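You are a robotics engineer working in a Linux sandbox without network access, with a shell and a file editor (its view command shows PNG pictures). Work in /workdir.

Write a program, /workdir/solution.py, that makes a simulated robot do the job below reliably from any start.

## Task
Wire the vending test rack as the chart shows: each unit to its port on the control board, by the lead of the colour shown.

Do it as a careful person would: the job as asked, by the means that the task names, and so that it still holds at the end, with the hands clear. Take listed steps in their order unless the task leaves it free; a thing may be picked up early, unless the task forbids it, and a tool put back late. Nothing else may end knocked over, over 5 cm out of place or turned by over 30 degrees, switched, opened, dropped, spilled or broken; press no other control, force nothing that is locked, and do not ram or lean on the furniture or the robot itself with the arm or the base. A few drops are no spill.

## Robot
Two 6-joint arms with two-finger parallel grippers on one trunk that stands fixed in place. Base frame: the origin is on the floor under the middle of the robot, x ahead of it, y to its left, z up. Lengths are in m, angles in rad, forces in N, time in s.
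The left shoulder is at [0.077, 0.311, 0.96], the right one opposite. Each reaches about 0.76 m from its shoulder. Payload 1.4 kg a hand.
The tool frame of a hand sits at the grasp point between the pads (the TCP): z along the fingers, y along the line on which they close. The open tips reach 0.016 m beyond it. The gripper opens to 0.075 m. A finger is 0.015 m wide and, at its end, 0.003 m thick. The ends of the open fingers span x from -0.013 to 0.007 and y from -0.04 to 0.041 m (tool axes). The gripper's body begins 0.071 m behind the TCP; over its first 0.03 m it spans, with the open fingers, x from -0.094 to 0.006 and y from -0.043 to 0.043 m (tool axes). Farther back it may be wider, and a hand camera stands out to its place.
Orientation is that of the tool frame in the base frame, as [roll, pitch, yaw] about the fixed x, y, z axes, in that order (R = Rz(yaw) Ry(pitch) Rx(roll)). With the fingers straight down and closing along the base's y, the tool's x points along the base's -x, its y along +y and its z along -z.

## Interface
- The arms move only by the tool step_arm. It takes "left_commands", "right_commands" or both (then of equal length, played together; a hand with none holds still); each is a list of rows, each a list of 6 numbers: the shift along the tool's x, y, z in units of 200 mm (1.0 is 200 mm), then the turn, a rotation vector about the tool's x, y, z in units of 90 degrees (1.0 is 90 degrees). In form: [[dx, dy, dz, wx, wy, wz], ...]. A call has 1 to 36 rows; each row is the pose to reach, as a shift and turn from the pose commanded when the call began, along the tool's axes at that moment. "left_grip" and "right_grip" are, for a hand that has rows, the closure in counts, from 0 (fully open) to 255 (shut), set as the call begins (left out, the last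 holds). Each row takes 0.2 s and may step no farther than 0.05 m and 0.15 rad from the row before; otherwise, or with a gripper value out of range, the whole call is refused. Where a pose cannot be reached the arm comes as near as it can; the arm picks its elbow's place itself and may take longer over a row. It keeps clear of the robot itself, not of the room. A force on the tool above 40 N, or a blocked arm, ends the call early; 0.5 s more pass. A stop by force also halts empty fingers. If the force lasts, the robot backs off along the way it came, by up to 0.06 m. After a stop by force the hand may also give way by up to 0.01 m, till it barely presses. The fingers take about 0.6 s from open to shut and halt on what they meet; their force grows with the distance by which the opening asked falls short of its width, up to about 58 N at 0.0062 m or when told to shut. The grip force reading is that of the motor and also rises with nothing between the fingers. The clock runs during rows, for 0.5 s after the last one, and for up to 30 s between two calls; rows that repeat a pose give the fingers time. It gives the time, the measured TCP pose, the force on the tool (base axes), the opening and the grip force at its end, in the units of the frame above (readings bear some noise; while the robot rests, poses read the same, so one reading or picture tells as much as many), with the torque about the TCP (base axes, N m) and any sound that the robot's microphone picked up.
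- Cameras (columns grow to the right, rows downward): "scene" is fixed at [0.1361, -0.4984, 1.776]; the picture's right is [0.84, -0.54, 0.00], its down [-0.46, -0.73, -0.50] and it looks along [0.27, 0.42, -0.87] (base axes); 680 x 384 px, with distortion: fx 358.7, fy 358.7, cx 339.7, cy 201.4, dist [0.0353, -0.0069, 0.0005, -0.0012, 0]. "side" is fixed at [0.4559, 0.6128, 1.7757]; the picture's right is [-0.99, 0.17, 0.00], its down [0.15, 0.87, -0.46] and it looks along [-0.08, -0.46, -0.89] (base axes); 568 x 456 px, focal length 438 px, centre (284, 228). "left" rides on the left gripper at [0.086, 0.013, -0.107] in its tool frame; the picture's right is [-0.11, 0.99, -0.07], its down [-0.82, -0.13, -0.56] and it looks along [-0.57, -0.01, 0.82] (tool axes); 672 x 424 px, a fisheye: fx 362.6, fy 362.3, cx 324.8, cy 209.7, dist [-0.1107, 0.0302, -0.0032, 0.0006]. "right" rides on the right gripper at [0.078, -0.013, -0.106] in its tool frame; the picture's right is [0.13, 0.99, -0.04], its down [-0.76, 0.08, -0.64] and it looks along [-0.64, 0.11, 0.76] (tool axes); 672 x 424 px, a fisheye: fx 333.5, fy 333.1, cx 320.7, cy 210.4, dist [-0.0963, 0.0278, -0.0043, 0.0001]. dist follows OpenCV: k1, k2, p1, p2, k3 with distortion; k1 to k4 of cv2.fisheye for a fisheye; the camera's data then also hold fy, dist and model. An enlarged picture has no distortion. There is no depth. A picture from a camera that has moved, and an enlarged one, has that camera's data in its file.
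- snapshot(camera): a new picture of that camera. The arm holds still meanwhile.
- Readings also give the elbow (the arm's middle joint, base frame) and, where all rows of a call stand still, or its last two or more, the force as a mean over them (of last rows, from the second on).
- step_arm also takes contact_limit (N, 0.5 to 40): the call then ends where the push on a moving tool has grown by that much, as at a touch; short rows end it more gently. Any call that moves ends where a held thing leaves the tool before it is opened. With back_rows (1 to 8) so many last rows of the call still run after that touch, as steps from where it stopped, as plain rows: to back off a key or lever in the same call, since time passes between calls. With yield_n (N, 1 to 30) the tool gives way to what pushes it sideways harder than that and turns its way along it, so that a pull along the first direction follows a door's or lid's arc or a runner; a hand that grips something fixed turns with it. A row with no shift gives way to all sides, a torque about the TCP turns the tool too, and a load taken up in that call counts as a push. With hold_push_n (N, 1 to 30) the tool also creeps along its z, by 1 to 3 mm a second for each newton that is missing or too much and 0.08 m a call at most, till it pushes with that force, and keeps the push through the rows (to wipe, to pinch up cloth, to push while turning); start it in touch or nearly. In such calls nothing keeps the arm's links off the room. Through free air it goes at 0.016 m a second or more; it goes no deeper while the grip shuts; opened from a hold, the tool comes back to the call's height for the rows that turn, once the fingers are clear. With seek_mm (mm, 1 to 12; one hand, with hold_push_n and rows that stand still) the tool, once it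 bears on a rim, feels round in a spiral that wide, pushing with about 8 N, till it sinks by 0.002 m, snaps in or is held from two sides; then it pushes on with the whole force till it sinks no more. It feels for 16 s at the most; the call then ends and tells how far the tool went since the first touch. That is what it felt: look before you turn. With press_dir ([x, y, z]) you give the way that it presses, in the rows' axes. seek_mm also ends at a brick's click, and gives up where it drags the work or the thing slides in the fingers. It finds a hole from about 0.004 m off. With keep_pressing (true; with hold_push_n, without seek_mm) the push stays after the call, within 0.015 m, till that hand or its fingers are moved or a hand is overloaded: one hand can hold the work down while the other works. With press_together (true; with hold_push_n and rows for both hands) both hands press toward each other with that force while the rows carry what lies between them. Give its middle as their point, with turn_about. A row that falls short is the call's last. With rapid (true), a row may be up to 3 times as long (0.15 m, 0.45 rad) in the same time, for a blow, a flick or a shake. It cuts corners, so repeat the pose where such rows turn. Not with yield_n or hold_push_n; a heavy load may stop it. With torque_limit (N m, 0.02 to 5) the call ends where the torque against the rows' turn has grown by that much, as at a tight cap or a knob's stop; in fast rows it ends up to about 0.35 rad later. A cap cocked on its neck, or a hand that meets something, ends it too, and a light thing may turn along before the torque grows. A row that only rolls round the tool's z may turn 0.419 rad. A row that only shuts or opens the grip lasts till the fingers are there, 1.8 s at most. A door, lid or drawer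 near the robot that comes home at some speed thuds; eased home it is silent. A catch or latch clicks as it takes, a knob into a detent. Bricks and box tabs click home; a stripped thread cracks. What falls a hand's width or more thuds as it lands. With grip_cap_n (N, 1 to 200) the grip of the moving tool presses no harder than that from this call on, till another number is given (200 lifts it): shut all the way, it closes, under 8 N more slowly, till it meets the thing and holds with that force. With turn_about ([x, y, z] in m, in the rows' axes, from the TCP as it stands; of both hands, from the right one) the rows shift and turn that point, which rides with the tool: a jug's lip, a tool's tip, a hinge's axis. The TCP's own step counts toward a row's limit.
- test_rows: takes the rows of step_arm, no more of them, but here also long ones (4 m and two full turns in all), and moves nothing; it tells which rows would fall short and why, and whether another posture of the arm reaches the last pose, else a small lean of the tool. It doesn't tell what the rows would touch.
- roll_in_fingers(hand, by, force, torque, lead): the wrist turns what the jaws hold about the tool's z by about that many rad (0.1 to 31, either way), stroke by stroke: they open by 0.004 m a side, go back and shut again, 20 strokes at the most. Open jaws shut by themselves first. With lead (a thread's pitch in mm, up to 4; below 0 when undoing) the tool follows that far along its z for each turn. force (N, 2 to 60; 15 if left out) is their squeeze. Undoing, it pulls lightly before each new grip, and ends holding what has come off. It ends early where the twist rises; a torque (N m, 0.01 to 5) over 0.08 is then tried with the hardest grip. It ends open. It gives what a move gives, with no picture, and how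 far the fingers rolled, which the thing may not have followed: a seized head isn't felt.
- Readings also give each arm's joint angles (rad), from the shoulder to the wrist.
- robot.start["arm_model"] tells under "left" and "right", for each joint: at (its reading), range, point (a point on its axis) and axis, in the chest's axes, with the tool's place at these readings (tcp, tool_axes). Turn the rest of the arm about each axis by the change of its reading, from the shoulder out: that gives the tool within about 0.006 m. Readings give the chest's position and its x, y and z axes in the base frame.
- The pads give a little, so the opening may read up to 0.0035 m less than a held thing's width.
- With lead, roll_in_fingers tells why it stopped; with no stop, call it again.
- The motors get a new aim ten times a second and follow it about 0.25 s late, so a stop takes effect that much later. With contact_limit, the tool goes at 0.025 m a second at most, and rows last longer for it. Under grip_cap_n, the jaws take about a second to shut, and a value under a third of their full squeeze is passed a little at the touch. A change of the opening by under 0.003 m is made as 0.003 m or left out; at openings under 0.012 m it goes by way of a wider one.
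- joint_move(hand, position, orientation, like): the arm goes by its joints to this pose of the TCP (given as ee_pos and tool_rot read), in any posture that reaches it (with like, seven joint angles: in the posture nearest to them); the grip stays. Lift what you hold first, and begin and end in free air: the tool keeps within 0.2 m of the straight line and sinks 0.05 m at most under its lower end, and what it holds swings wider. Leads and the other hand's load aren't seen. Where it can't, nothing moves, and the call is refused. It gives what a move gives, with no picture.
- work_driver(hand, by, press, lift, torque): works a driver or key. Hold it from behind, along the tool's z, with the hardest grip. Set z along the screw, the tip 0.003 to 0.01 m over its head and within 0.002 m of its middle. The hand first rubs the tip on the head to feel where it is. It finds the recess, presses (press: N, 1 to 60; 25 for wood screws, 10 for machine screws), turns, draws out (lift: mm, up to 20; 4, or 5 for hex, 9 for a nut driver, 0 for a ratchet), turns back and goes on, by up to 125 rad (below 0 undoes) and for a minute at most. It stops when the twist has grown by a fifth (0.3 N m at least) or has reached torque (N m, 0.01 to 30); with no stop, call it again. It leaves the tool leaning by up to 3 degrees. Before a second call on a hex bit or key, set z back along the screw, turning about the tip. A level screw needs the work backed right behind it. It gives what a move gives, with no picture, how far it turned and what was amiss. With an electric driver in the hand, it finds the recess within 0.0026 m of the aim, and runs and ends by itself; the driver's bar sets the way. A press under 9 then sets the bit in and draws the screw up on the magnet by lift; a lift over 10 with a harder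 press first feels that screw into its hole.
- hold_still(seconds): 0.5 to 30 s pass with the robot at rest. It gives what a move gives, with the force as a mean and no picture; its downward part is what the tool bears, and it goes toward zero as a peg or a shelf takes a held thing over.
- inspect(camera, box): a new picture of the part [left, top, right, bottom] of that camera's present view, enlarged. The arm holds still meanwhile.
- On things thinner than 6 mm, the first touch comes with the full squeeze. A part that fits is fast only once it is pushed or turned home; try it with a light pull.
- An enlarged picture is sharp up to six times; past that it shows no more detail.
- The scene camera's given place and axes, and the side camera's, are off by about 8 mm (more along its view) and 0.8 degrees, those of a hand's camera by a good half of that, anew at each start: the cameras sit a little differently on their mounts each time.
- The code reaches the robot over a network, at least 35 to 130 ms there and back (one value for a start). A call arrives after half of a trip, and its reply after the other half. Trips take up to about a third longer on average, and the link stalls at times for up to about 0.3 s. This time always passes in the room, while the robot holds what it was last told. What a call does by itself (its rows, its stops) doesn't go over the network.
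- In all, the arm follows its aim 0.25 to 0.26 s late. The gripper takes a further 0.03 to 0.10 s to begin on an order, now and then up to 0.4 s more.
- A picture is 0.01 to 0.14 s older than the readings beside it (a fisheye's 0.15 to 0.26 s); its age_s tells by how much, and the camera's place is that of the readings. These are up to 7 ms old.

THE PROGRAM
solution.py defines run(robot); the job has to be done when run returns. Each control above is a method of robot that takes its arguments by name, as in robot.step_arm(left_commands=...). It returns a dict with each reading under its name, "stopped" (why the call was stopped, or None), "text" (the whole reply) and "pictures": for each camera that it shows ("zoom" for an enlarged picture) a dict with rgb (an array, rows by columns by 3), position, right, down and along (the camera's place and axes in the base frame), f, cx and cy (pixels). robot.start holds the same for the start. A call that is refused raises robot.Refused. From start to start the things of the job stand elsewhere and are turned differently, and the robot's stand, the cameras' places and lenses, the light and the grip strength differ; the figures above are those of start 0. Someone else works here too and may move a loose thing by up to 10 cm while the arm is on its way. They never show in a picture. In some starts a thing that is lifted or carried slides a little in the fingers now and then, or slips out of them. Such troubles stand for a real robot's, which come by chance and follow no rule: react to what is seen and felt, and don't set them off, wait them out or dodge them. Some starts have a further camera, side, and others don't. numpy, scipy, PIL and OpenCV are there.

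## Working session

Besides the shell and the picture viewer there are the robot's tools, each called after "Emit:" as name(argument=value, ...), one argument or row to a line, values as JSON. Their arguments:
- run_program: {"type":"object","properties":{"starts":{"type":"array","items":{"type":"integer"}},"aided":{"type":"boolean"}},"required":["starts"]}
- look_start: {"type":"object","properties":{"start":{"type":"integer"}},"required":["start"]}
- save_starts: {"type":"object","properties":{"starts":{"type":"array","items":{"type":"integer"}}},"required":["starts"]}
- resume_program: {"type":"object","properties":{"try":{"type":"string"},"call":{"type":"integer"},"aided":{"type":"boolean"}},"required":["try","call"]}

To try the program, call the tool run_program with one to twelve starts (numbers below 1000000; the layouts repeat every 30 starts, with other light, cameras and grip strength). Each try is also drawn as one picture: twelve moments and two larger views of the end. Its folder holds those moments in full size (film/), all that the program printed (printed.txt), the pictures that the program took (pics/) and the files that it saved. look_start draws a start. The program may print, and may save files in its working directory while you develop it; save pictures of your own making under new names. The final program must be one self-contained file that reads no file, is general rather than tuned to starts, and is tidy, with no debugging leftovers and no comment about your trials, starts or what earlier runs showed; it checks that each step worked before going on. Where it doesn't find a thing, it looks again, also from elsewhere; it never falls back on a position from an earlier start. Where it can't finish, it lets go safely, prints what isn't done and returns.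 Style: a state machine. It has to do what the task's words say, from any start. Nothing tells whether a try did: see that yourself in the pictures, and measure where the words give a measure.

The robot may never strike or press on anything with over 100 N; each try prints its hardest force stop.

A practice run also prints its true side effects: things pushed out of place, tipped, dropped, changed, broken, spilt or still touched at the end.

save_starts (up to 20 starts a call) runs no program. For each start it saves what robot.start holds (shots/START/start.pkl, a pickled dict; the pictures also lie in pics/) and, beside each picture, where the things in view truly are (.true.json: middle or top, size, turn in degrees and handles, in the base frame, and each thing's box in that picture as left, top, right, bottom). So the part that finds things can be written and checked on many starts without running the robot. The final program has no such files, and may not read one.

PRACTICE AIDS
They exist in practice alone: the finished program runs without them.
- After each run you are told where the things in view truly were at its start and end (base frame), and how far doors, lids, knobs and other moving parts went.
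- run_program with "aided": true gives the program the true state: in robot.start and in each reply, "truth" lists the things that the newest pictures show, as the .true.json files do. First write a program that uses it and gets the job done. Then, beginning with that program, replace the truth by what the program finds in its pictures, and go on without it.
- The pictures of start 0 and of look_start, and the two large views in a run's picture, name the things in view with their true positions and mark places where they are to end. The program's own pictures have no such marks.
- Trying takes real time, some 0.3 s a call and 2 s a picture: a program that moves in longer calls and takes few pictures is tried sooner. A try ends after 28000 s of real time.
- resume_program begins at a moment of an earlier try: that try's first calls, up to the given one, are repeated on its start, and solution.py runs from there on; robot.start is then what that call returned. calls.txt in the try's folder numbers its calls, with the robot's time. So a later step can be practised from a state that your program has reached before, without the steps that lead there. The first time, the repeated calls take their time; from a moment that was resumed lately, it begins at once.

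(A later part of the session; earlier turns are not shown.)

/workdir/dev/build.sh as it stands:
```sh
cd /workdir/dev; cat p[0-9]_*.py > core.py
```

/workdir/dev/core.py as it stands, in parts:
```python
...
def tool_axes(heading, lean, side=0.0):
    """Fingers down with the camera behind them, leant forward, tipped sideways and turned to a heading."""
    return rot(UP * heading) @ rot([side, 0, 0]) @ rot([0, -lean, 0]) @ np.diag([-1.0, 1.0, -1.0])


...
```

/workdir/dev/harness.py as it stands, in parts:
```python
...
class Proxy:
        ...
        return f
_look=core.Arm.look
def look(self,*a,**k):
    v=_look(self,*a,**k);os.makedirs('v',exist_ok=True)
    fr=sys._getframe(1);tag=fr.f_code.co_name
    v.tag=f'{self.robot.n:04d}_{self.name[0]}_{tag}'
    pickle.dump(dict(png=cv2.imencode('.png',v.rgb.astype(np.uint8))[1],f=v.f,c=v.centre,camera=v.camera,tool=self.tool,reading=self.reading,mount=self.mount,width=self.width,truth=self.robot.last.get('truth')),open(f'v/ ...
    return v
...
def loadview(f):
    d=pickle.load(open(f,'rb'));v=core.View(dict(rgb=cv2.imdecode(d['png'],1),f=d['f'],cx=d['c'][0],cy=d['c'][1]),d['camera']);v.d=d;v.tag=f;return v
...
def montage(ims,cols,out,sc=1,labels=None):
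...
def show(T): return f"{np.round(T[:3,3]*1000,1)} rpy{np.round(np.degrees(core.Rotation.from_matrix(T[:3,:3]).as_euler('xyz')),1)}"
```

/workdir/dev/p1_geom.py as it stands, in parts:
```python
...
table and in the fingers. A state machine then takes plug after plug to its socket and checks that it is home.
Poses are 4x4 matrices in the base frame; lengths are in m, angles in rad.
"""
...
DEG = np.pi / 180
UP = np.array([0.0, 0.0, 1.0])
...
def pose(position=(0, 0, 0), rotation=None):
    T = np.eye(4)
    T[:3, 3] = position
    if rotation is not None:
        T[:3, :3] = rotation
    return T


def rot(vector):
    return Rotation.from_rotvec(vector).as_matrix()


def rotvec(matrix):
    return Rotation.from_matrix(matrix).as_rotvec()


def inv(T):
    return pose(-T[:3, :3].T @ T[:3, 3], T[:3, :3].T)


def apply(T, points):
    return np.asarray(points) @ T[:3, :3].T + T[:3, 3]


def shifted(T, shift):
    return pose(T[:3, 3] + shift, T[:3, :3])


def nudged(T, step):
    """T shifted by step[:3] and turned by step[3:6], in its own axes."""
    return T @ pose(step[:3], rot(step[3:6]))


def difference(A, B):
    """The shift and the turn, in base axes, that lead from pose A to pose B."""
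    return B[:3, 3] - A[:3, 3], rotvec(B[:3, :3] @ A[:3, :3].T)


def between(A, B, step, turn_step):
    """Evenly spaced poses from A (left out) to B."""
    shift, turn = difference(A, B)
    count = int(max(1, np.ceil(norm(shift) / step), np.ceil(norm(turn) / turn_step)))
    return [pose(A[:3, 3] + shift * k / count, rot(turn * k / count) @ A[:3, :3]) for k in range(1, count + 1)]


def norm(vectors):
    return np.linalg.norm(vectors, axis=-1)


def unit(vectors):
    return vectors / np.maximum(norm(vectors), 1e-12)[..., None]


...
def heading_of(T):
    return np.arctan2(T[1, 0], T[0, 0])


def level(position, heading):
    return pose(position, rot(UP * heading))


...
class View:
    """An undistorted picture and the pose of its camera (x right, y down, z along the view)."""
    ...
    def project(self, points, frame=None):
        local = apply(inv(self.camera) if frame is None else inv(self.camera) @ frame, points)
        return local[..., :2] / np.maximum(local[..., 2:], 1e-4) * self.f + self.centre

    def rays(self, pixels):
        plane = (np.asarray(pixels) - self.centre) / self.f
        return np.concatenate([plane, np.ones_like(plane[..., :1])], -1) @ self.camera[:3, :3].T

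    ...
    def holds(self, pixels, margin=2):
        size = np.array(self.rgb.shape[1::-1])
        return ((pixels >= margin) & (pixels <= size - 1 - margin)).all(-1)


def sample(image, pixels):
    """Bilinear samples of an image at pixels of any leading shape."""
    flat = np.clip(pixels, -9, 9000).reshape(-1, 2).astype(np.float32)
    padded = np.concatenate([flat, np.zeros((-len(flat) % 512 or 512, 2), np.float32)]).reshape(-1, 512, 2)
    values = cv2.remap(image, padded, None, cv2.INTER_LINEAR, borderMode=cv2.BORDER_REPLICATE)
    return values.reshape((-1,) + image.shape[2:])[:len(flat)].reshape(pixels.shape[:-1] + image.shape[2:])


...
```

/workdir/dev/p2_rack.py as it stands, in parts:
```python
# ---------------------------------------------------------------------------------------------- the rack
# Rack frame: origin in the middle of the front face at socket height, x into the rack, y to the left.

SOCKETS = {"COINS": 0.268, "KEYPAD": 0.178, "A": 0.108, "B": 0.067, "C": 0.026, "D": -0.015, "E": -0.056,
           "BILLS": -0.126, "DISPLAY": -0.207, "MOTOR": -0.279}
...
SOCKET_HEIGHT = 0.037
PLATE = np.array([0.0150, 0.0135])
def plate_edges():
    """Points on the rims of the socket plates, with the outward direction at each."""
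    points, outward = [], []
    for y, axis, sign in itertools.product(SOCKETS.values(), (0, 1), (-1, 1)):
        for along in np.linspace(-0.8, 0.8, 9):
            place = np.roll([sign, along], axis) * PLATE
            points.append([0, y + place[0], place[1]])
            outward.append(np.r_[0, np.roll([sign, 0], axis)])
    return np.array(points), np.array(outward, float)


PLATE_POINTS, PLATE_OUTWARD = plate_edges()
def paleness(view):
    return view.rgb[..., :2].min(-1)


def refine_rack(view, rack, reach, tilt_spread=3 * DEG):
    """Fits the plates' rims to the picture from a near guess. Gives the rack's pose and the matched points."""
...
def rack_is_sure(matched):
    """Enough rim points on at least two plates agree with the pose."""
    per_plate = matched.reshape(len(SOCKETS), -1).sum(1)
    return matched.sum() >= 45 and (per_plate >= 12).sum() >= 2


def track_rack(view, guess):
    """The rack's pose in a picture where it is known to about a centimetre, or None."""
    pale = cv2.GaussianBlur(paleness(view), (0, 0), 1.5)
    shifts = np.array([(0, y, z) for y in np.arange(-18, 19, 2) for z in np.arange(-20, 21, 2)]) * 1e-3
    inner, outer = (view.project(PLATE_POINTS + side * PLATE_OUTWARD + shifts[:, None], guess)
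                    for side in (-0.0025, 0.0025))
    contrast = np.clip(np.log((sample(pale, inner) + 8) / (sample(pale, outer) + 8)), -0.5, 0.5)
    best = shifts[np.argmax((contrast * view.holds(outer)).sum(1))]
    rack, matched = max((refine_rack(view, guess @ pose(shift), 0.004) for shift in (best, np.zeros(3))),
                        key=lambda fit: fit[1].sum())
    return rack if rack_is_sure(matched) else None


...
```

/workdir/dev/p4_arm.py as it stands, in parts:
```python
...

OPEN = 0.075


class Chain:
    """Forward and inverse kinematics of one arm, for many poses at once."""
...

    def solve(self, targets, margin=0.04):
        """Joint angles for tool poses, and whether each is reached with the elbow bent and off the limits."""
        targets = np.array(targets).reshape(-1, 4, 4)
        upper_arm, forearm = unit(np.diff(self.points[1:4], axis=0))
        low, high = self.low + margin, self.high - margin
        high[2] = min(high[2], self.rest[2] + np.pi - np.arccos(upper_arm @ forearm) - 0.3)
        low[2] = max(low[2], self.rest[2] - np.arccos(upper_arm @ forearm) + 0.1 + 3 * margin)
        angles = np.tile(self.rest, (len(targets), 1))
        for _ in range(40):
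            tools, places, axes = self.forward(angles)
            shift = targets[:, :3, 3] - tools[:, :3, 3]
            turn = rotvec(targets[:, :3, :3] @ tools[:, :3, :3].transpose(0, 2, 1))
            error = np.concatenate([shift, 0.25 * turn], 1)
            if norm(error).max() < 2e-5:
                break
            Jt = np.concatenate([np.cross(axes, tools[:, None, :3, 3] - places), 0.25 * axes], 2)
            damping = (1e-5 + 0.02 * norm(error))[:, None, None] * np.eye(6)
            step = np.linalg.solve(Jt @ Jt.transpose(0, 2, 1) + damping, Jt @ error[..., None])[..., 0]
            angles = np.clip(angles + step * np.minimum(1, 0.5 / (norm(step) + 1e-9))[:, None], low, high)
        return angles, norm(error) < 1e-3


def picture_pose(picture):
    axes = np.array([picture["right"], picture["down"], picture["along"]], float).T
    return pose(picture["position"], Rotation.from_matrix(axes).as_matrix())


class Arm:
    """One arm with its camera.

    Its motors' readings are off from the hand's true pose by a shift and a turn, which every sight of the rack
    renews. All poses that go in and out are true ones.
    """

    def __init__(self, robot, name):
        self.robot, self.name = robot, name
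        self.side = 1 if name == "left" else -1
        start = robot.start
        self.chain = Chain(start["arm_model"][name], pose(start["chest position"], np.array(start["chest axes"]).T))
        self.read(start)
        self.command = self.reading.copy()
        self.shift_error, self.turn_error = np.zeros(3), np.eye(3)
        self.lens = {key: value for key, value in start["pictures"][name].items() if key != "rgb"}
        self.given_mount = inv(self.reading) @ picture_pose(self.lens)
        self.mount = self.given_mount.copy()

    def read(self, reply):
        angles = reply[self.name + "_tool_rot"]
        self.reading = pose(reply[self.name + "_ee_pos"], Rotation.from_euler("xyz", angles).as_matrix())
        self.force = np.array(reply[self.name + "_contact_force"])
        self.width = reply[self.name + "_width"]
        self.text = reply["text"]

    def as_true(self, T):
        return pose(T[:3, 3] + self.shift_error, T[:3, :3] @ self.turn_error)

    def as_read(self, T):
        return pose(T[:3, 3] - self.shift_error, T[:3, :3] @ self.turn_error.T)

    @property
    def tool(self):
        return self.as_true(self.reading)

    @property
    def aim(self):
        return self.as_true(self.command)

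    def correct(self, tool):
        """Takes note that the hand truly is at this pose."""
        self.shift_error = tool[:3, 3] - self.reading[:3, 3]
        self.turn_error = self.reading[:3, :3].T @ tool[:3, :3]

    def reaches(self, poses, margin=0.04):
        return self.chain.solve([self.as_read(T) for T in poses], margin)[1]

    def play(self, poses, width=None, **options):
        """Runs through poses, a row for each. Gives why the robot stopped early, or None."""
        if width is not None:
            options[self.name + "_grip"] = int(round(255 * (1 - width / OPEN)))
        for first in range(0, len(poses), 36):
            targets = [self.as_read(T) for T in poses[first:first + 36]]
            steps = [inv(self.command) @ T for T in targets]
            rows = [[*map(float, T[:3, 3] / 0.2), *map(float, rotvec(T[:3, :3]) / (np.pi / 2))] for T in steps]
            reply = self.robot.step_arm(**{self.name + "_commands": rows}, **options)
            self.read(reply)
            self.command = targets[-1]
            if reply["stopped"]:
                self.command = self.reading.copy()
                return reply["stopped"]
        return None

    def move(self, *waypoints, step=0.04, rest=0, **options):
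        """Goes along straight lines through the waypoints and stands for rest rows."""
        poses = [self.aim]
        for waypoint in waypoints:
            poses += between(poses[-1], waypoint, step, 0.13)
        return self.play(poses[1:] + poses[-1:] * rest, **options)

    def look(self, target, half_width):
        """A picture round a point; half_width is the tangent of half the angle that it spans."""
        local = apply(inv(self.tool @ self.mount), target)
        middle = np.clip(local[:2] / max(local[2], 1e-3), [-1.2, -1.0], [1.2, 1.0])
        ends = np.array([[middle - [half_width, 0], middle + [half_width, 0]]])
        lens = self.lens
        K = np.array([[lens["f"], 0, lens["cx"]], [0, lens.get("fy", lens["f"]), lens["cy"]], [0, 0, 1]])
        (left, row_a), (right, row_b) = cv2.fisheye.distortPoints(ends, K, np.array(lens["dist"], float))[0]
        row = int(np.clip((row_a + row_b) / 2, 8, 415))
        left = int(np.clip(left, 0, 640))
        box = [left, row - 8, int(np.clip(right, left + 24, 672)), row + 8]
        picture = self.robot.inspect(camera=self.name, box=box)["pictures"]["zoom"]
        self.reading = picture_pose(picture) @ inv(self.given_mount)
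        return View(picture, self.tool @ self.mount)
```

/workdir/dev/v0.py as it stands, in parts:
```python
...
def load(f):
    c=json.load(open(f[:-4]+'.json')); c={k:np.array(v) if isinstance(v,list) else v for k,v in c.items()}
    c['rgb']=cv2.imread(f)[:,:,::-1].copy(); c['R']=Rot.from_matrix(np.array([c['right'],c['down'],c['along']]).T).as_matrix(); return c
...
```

View /workdir/tmp/a.png

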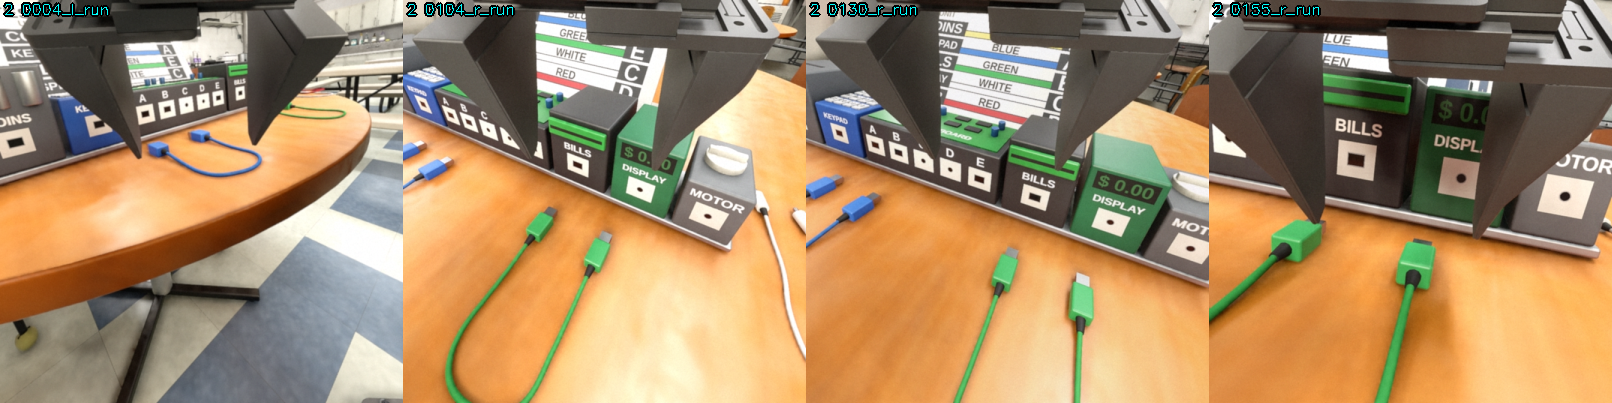

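```bash
cd /workdir; python3 - <<'E'
import re
s=open('dev/p2_rack.py').read()
s=s[:s.index('def track_rack')]+'''def track_rack(view):
    """The rack's pose in a picture whose camera pose is known to about a centimetre, or None."""
    pale = np.log(cv2.GaussianBlur(paleness(view), (0, 0), 1.5) + 8)
    shifts = np.array([(0, y, z) for y in np.arange(-90, 91, 3) for z in np.arange(-15, 16, 3)]) * 1e-3
    inner, outer = (view.project((PLATE_POINTS + side * PLATE_OUTWARD)[1::3] + shifts[:, None])
                    for side in (-0.003, 0.003))
    contrast = np.clip(sample(pale, inner) - sample(pale, outer), -0.5, 0.5) * view.holds(outer)
    best = shifts[np.argmax(contrast.sum(1))]
    fits = [refine_rack(view, pose(shift), 0.004) for shift in (np.zeros(3), best)[:1 + (norm(best) > 0.002)]]
    rack, matched = max(fits, key=lambda fit: fit[1].sum() - 25 * (norm(fit[0][:3, 3]) > 0.02))
    return rack if rack_is_sure(matched) else None


def pale_quadrangles(view):
    """The corners of every pale quadrangle with a hole in its middle."""
    pale = cv2.GaussianBlur(paleness(view), (0, 0), 0.7)
    found = []
    for threshold in sorted(range(45, 225, 15), key=lambda level: abs(level - 125)):
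        contours, tree = cv2.findContours((pale > threshold).astype(np.uint8), cv2.RETR_CCOMP, cv2.CHAIN_APPROX_NONE)
        for index, hole in enumerate(contours):
            if tree[0, index, 3] < 0:
                continue
            rim = contours[tree[0, index, 3]]
            area = cv2.contourArea(rim)
            if not (150 < area < 20000 and 0.015 < cv2.contourArea(hole) / area < 0.3):
                continue
            centre = hole[:, 0].mean(0)
            corners = cv2.approxPolyDP(rim, 0.12 * np.sqrt(area), True)[:, 0].astype(float)
            if (len(corners) == 4 and norm(corners.mean(0) - centre) < 0.1 * np.sqrt(area)
                    and all(norm(centre - other.mean(0)) > 5 for other in found)):
                found.append(corners)
    return found


def find_rack(view):
    """The rack's pose from any picture that shows four or more of its plates, or None."""
    plates = sorted(pale_quadrangles(view), key=lambda corners: -unit(view.rays(corners.mean(0))[:2])[1])
    signs = np.array([[1, 1], [1, -1], [-1, -1], [-1, 1]])
    model = np.array([[[0, y + dy, SOCKET_HEIGHT + dz] for dy, dz in signs * PLATE] for y in SOCKETS.values()])
    K = np.array([[view.f, 0, view.centre[0]], [0, view.f, view.centre[1]], [0, 0, 1]])
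    guesses = {}
    for first in range(len(plates) - 1):
        ordered = []
        for corners in plates:
            middle = corners.mean(0)
            upward = view.project(view.camera[:3, 3] + view.rays(middle) + 0.01 * UP) - middle
            axes = unit(np.array([plates[first].mean(0) - plates[first + 1].mean(0), upward]))
            ordered.append(corners[np.argmax((corners - middle) @ np.linalg.pinv(axes) @ signs.T, 0)])
        ordered = np.array(ordered)
        for socket in range(len(model) - 1):
            seen, known = np.array([first, first + 1]), np.array([socket, socket + 1])
            for tolerance in (0.6, 0.4, 0.25, 0.15):
                _, turn, shift = cv2.solvePnP(model[known].reshape(-1, 3), ordered[seen].reshape(-1, 2), K, None,
                                              flags=cv2.SOLVEPNP_SQPNP)
                rack = view.camera @ pose(shift.ravel(), rot(turn.ravel()))
                misses = norm(ordered[:, None] - view.project(model, rack)).mean(2)
                seen, known = np.nonzero(misses < tolerance * norm(ordered[:, :1] - ordered[:, 3:]))
                if len(seen) < 3:
                    break
            if len(seen) >= 4 and rack[2, 2] > np.cos(25 * DEG):
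                guesses[tuple(seen), tuple(known)] = rack
    fits = [refine_rack(view, guess, 0.004, 10 * DEG) for guess in guesses.values()]
    rack, matched = max(fits, key=lambda fit: fit[1].sum(), default=(None, np.zeros(1)))
    return rack if matched.sum() >= 150 else None


'''
s=s.replace("points.append([0, y + place[0], place[1]])","points.append([0, y + place[0], SOCKET_HEIGHT + place[1]])")
s=s.replace("# Rack frame: origin in the middle of the front face at socket height, x into the rack, y to the left.\n","")
open('dev/p2_rack.py','w').write(s)
s=open('dev/p1_geom.py').read()
s=s.replace("Poses are 4x4 matrices in the base frame; lengths are in m, angles in rad.","Poses are 4x4 matrices in the rack's frame: its origin is on the table under the middle of the front face, x goes\ninto the rack, y to the left and z up. Lengths are in m, angles in rad.").replace("in base axes, that lead","in fixed axes, that lead")
open('dev/p1_geom.py','w').write(s)
s=open('dev/p4_arm.py').read()
s=s.replace('''    def solve(self, targets, margin=0.04):
        """Joint angles for tool poses, and whether each is reached with the elbow bent and off the limits."""
        targets = np.array(targets).reshape(-1, 4, 4)
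        upper_arm, forearm = unit(np.diff(self.points[1:4], axis=0))
        low, high = self.low + margin, self.high - margin
        high[2] = min(high[2], self.rest[2] + np.pi - np.arccos(upper_arm @ forearm) - 0.3)
        low[2] = max(low[2], self.rest[2] - np.arccos(upper_arm @ forearm) + 0.1 + 3 * margin)
        angles = np.tile(self.rest, (len(targets), 1))
''','''    def sag(self, angles):
        """How far each joint gives under the hand's weight."""
        tools, places, axes = self.forward(angles)
        weight_at = (places[:, -1] + tools[:, :3, 3]) / 2
        return (np.cross(weight_at[:, None] - places, -UP) * axes).sum(2) * JOINT_GIVE

    def solve(self, targets, margin=0.0, near=None):
        """Joint angles for tool poses, and whether each is reached with the elbow bent and off the limits."""
        targets = np.array(targets).reshape(-1, 4, 4)
        upper_arm, forearm = unit(np.diff(self.points[1:4], axis=0))
        low, high = self.low + margin, self.high - margin
        low[2] = self.rest[2] - np.arccos(upper_arm @ forearm) + max(0.03, 0.1 + 3 * margin)
        angles = np.broadcast_to(self.rest if near is None else near, (len(targets), 6))
''').replace("OPEN = 0.075\n","OPEN = 0.075\nJOINT_GIVE = np.array([0, 0.04, 0.025, 0.02, 0, 0])\nFINGERTIPS = np.array([[0.004, -0.039, 0.016], [0.004, 0.039, 0.016]])\n")
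s=s[:s.index('class Arm')]+'''class Arm:
    """One arm with its camera. All poses that go in and out are the hand's true ones, in the rack's frame.

    They differ from the readings by the joints' offsets and sag; the offsets and the rack's place are learnt
    from sights of the rack.
    """

    def __init__(self, robot, name):
        self.robot, self.name = robot, name
        self.side = 1 if name == "left" else -1
        start = robot.start
        self.chain = Chain(start["arm_model"][name], pose(start["chest position"], np.array(start["chest axes"]).T))
        self.base, self.offsets = np.eye(4), np.zeros(6)
        self.read(start)
        self.command = self.angles.copy()
        self.lens = {key: value for key, value in start["pictures"][name].items() if key != "rgb"}
        self.given_mount = inv(self.reading) @ picture_pose(self.lens)
        self.mount = self.given_mount.copy()

    def read(self, reply):
        rotation = Rotation.from_euler("xyz", reply[self.name + "_tool_rot"]).as_matrix()
        self.angles = np.array(reply[self.name + "_joint angles"])[self.chain.used]
        self.take_reading(pose(reply[self.name + "_ee_pos"], rotation))
        self.force = self.base[:3, :3] @ reply[self.name + "_contact_force"]
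        self.width = reply[self.name + "_width"]
        self.text = reply["text"]

    def take_reading(self, reading):
        self.reading = reading
        self.angles = self.chain.solve(reading, -0.2, self.angles)[0][0]

    def true_pose(self, angles):
        angles = np.atleast_2d(angles)
        return self.base @ self.chain.forward(angles + self.offsets + self.chain.sag(angles))[0]

    def solve(self, poses, margin=0.03):
        """The motor angles that put the hand at each pose, and whether the arm can take them."""
        true_angles, reached = self.chain.solve(inv(self.base) @ np.array(poses), -0.1)
        angles = true_angles - self.offsets
        angles -= self.chain.sag(angles - self.chain.sag(angles))
        allowed, within = self.chain.solve(self.chain.forward(angles)[0], margin, angles + 1e-3)
        return allowed, reached & within

    @property
    def tool(self):
        return self.true_pose(self.angles)[0]

    @property
    def aim(self):
        return self.true_pose(self.command)[0]

    def anchor(self, rack):
        """Takes up a sight of the rack at this pose, so that the hand is placed rightly against it."""
        tool = self.tool
        place = apply(inv(rack), tool[:3, 3])
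        self.base = level(place, -heading_of(rack)) @ pose(-tool[:3, 3]) @ self.base

    def calibrate(self, sights):
        """Fits the rack's place and the joints' offsets to pairs of motor angles and camera poses."""
        angles, cameras = (np.array(column) for column in zip(*sights))
        rough = cameras[0] @ inv(self.chain.forward(angles[:1])[0][0] @ self.mount)
        mount = self.mount
        spread = np.r_[0.004, 0.004, 1e-4, 0.01, 0.01, 0.06, 0.06, 0.06, [0.001] * 3, [0.008] * 3]

        def misfit(x):
            self.base = level(x[:3], x[3]) @ pose(rotation=rot([x[4], x[5], 0]))
            self.offsets, self.mount = x[6:12], nudged(mount, x[12:18])
            errors = [np.r_[difference(T @ self.mount, camera)] for T, camera in zip(self.true_pose(angles), cameras)]
            return np.r_[(errors / np.repeat([0.0015, 0.004], 3)).ravel(), x[4:] / spread]

        fit = least_squares(misfit, np.r_[rough[:3, 3], heading_of(rough), np.zeros(14)], loss="soft_l1")
        return np.median(np.abs(misfit(fit.x))) < 2

    def centre_camera(self, views):
        """Corrects the camera's place on the hand by the open fingertips, which stay dark in all the views."""
        brightest = cv2.GaussianBlur(np.max([view.rgb.max(2) for view in views], 0), (0, 0), 0.7)
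        view = View(dict(rgb=views[0].rgb, f=views[0].f, cx=views[0].centre[0], cy=views[0].centre[1]), self.mount)
        span = 0.1 * view.f
        across, ahead = np.meshgrid(np.arange(-span, span, 0.25), np.arange(-1.5 * span, span, 0.25))
        tips = []
        for tip in FINGERTIPS:
            pixel = view.project(tip)
            forward = unit(pixel - view.project(tip + [0, 0.003 * np.sign(tip[1]), -0.02]))
            grid = pixel + ahead[..., None] * forward + across[..., None] * [-forward[1], forward[0]]
            patch = sample(brightest, grid)
            dark, light = np.percentile(patch, [2, 60])
            labels, count = ndimage.label(patch < 0.55 * dark + 0.45 * light)
            if not count:
                return False
            finger = labels == 1 + np.argmax(np.bincount(labels.ravel())[1:])
            tips.append(grid[finger & (ahead > ahead[finger].max() - 0.005 * view.f)].mean(0))
        fit = least_squares(lambda shift: (view.project(FINGERTIPS - shift) - tips).ravel(), np.zeros(3))
        if norm(fit.x) > 0.016 or norm(fit.fun) > 0.012 * view.f:
            return False
        self.mount = shifted(self.mount, fit.x)
        return True

    def drive(self, path, width=None, **options):
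        """Runs through motor angles, a row for each. Gives why the robot stopped early, or None."""
        if width is not None:
            options[self.name + "_grip"] = int(round(255 * (1 - width / OPEN)))
        for first in range(0, len(path), 36):
            part = np.array(path[first:first + 36])
            steps = inv(self.chain.forward(self.command[None])[0][0]) @ self.chain.forward(part)[0]
            rows = [[*map(float, T[:3, 3] / 0.2), *map(float, rotvec(T[:3, :3]) / (np.pi / 2))] for T in steps]
            reply = self.robot.step_arm(**{self.name + "_commands": rows}, **options)
            self.read(reply)
            self.command = part[-1]
            if reply["stopped"]:
                self.command = self.angles.copy()
                return reply["stopped"]
        return None

    def move(self, *waypoints, step=0.04, rest=0, **options):
        """Goes along straight lines through the waypoints and stands for rest rows."""
        poses = [self.aim]
        for waypoint in waypoints:
            poses += between(poses[-1], waypoint, step, 0.13)
        return self.drive(self.solve(poses[1:] + poses[-1:] * rest, 0.01)[0], **options)

    def look(self, target, half_width):
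        """A picture round a point; half_width is the tangent of half the angle that it spans."""
        local = apply(inv(self.tool @ self.mount), target)
        return self.picture(np.clip(local[:2] / max(local[2], 1e-3), [-1.2, -1.0], [1.2, 1.0]), half_width)

    def picture(self, middle, half_width):
        lens = self.lens
        K = np.array([[lens["f"], 0, lens["cx"]], [0, lens.get("fy", lens["f"]), lens["cy"]], [0, 0, 1]])
        ends = np.add(middle, [[[-half_width, 0], [half_width, 0]]])
        (left, row_a), (right, row_b) = cv2.fisheye.distortPoints(ends, K, np.array(lens["dist"], float))[0]
        row = int(np.clip((row_a + row_b) / 2, 8, 415))
        left = int(np.clip(left, 0, 640))
        box = [left, row - 8, int(np.clip(right, left + 24, 672)), row + 8]
        picture = self.robot.inspect(camera=self.name, box=box)["pictures"]["zoom"]
        self.take_reading(picture_pose(picture) @ inv(self.given_mount))
        return View(picture, self.tool @ self.mount)


'''
open('dev/p4_arm.py','w').write(s)
s=open('dev/harness.py').read()
s=s.replace("core.Arm.look","core.Arm.picture").replace("tag=fr.f_code.co_name","fr=fr.f_back if fr.f_code.co_name=='look' else fr;tag=fr.f_code.co_name").replace("width=self.width,","width=self.width,base=self.base,angles=self.angles,")
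open('dev/harness.py','w').write(s)
E
sh dev/build.sh; cat > tmp/err.py <<'E'
import sys,glob; sys.path.insert(0,'/workdir/dev')
from harness import *
from core import *
np.set_printoptions(precision=2)
ims=[]
for run in sorted(glob.glob('runs/008_*')):
  s=int(run.split('start')[1])
  class R: start=pickle.load(open(f'shots/{s}/start.pkl','rb'))
  for n in ('left','right'):
    a=Arm(R,n);D=[];t=time.time()
    V=[loadview(f) for f in sorted(glob.glob(f'{run}/v/*_{n[0]}_*'))[:24]]
    for v in V:
        r=find_rack(v)
        if r is None: print('miss',v.tag);continue
        D.append((a.chain.solve(v.d['reading'],0)[0][0],inv(r)@v.camera))
    t1=time.time();ok=a.calibrate(D[:5]);t2=time.time()
    e=np.array([np.r_[difference(a.true_pose(q)[0],c@inv(a.mount))] for q,c in D[5:]])*[1e3,1e3,1e3,57,57,57]
    ok2=a.centre_camera(V[:6])
    print(s,n,ok,ok2,np.sqrt((e**2).mean(0)),a.offsets/DEG,(a.mount-a.given_mount)[:3,3]*1000,show(inv(a.base)),round((t1-t)/24,2),round(t2-t1,2))
    v=V[0];v.camera=a.mount;im=np.max([w.rgb for w in V[:6]],0).astype(np.uint8)
    for p in v.project(FINGERTIPS): cv2.circle(im,tuple(np.round(p).astype(int).tolist()),3,(255,0,0))
    ims.append(im[340:540,136:536])
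montage(ims,3,'tmp/a.png',1.2)
E
python3 tmp/err.py
```

```text
2 left True True [1.25 1.21 0.94 0.15 0.16 0.16] [-0.   -0.57 -0.17 -0.23  0.34 -2.04] [ 3.34  1.54 -2.89] [507.5  56.7 748. ] rpy[ 0.   0.2 -3.6] 0.26 0.15
miss runs/008_start2/v/0106_r_run.pkl
miss runs/008_start2/v/0114_r_run.pkl
miss runs/008_start2/v/0124_r_run.pkl
miss runs/008_start2/v/0138_r_run.pkl
miss runs/008_start2/v/0144_r_run.pkl
miss runs/008_start2/v/0146_r_run.pkl
miss runs/008_start2/v/0148_r_run.pkl
2 right True True [1.39 2.25 1.53 0.16 0.34 0.13] [ 0.   -0.39 -0.06  4.84  0.26 -1.61] [-4.27 -1.39  4.14] [479.2  55.8 752.9] rpy[ 0.   0.2 -4.3] 0.18 0.38
miss runs/008_start3/v/0024_l_run.pkl
miss runs/008_start3/v/0050_l_run.pkl
3 left True True [0.87 0.94 0.83 0.2  0.16 0.19] [-0.   -0.18  0.01  2.13 -0.21  1.71] [ 0.88 -2.39 -0.8 ] [472.3  69.3 736.6] rpy[-0.   0.3 -1.4] 0.25 0.23
miss runs/008_start3/v/0114_r_run.pkl
miss runs/008_start3/v/0138_r_run.pkl
3 right True True [2.61 1.25 1.05 0.3  0.32 0.11] [ 0.   -0.38  0.16  0.03  1.68 -0.65] [-0.99  6.67  0.03] [484.9  60.3 736.4] rpy[ 0.1  0.2 -1.8] 0.27 0.24
miss runs/008_start4/v/0024_l_run.pkl
4 left True True [1.15 2.07 0.9  0.18 0.12 0.2 ] [-0.   -0.23 -0.38 -1.73  1.71  4.74] [ 3.39 -0.53 -8.25] [528.7  35.  732.9] rpy[-0.   0.3 -5.2] 0.27 0.24
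miss runs/008_start4/v/0114_r_run.pkl
miss runs/008_start4/v/0144_r_run.pkl
miss runs/008_start4/v/0148_r_run.pkl
4 right True True [1.58 1.12 1.05 0.17 0.29 0.13] [ 0.   -0.74 -0.2  -1.09  1.76 -1.32] [-0.03  0.01  4.02] [522.3  27.4 743.2] rpy[ 0.1  0.2 -6.8] 0.26 0.24
```

View /workdir/tmp/a.png

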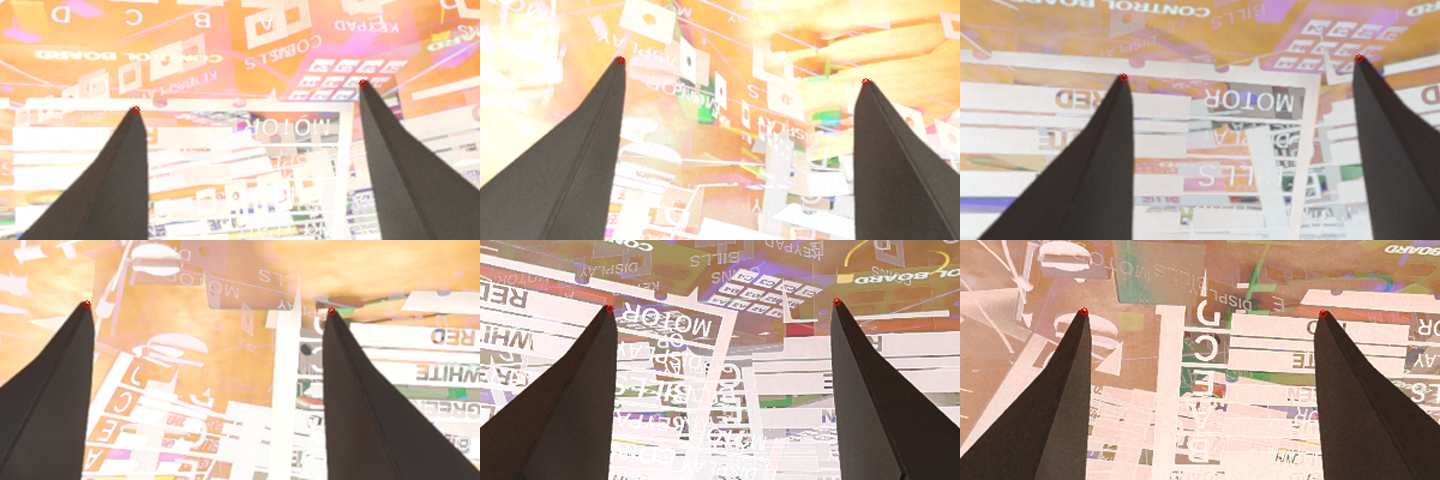

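```bash
cd /workdir; rm -rf runs/008_*/pics runs/007_*/pics
cat > dev/surv.py <<'E'
from harness import *
from core import *
def near(a,T):
    d=a.base[:3,3]+a.base[:3,:3]@a.chain.points[1]-T[:3,3];d[2]=0;d=unit(d)
    C=[shifted(T,d*k*.01) for k in range(25)];return C[np.argmax(a.solve(C)[1])]
def park(a): a.move(a.base@pose([.28,a.side*.45,1.0],tool_axes(0,20*DEG)))
def calib(a):
    s=a.side;S=[];V=[]
    for k,(x,y,z,h,l) in enumerate(((.38,.1,.94,0,28),(-.10,0,.13,0,38),(-.09,.13,.12,-10,38),(-.10,.28,.17,-30,25),(-.09,.14,.24,-5,15))):
        a.move(near(a,pose([x,s*y,z],tool_axes(s*h*DEG,l*DEG))),rest=1)
        v=a.picture([0,-.2],1.0);r=find_rack(v);V.append(v)
        if r is not None: S.append((a.angles,inv(r)@v.camera))
        if k==0: a.calibrate(S)
    ok=a.centre_camera(V);ok2=a.calibrate(S)
    e=np.array([np.r_[difference(a.true_pose(q)[0],c@inv(a.mount))] for q,c in S])*[1e3,1e3,1e3,57,57,57]
    print(a.name,len(S),ok,ok2,np.round(np.sqrt((e**2).mean(0)),1),np.round((a.mount-a.given_mount)[:3,3]*1000,1),show(inv(a.base)))
def run(robot):
    sys.stdout=open('out.txt','w',1)
    robot=Proxy(robot)
    arms=[Arm(robot,n) for n in ('left','right')]
    park(arms[1])
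    for a in arms:
        s=a.side;calib(a)
        for (x,y,z,h,l),t,w in (((-.07,.15,.27,0,0),(-.13,.15,0),.9),((-.08,.03,.27,0,60),(.2,0,.12),.8),((.04,.33,.25,0,25),(.15,.36,0),.8),((.04,.48,.25,-10,25),(.1,.46,0),.8)):
            a.move(near(a,pose([x,s*y,z],tool_axes(s*h*DEG,l*DEG))),rest=1)
            a.look(np.array(t)*[1,s,1],w)
        if s>0: park(a)
    for a in arms: a.robot=None
    pickle.dump(arms,open('arms.pkl','wb'))
E
cat > solution.py <<'E'
import sys; sys.path.insert(0,'/workdir/dev')
from surv import run
E
```

```text
(no output)
```

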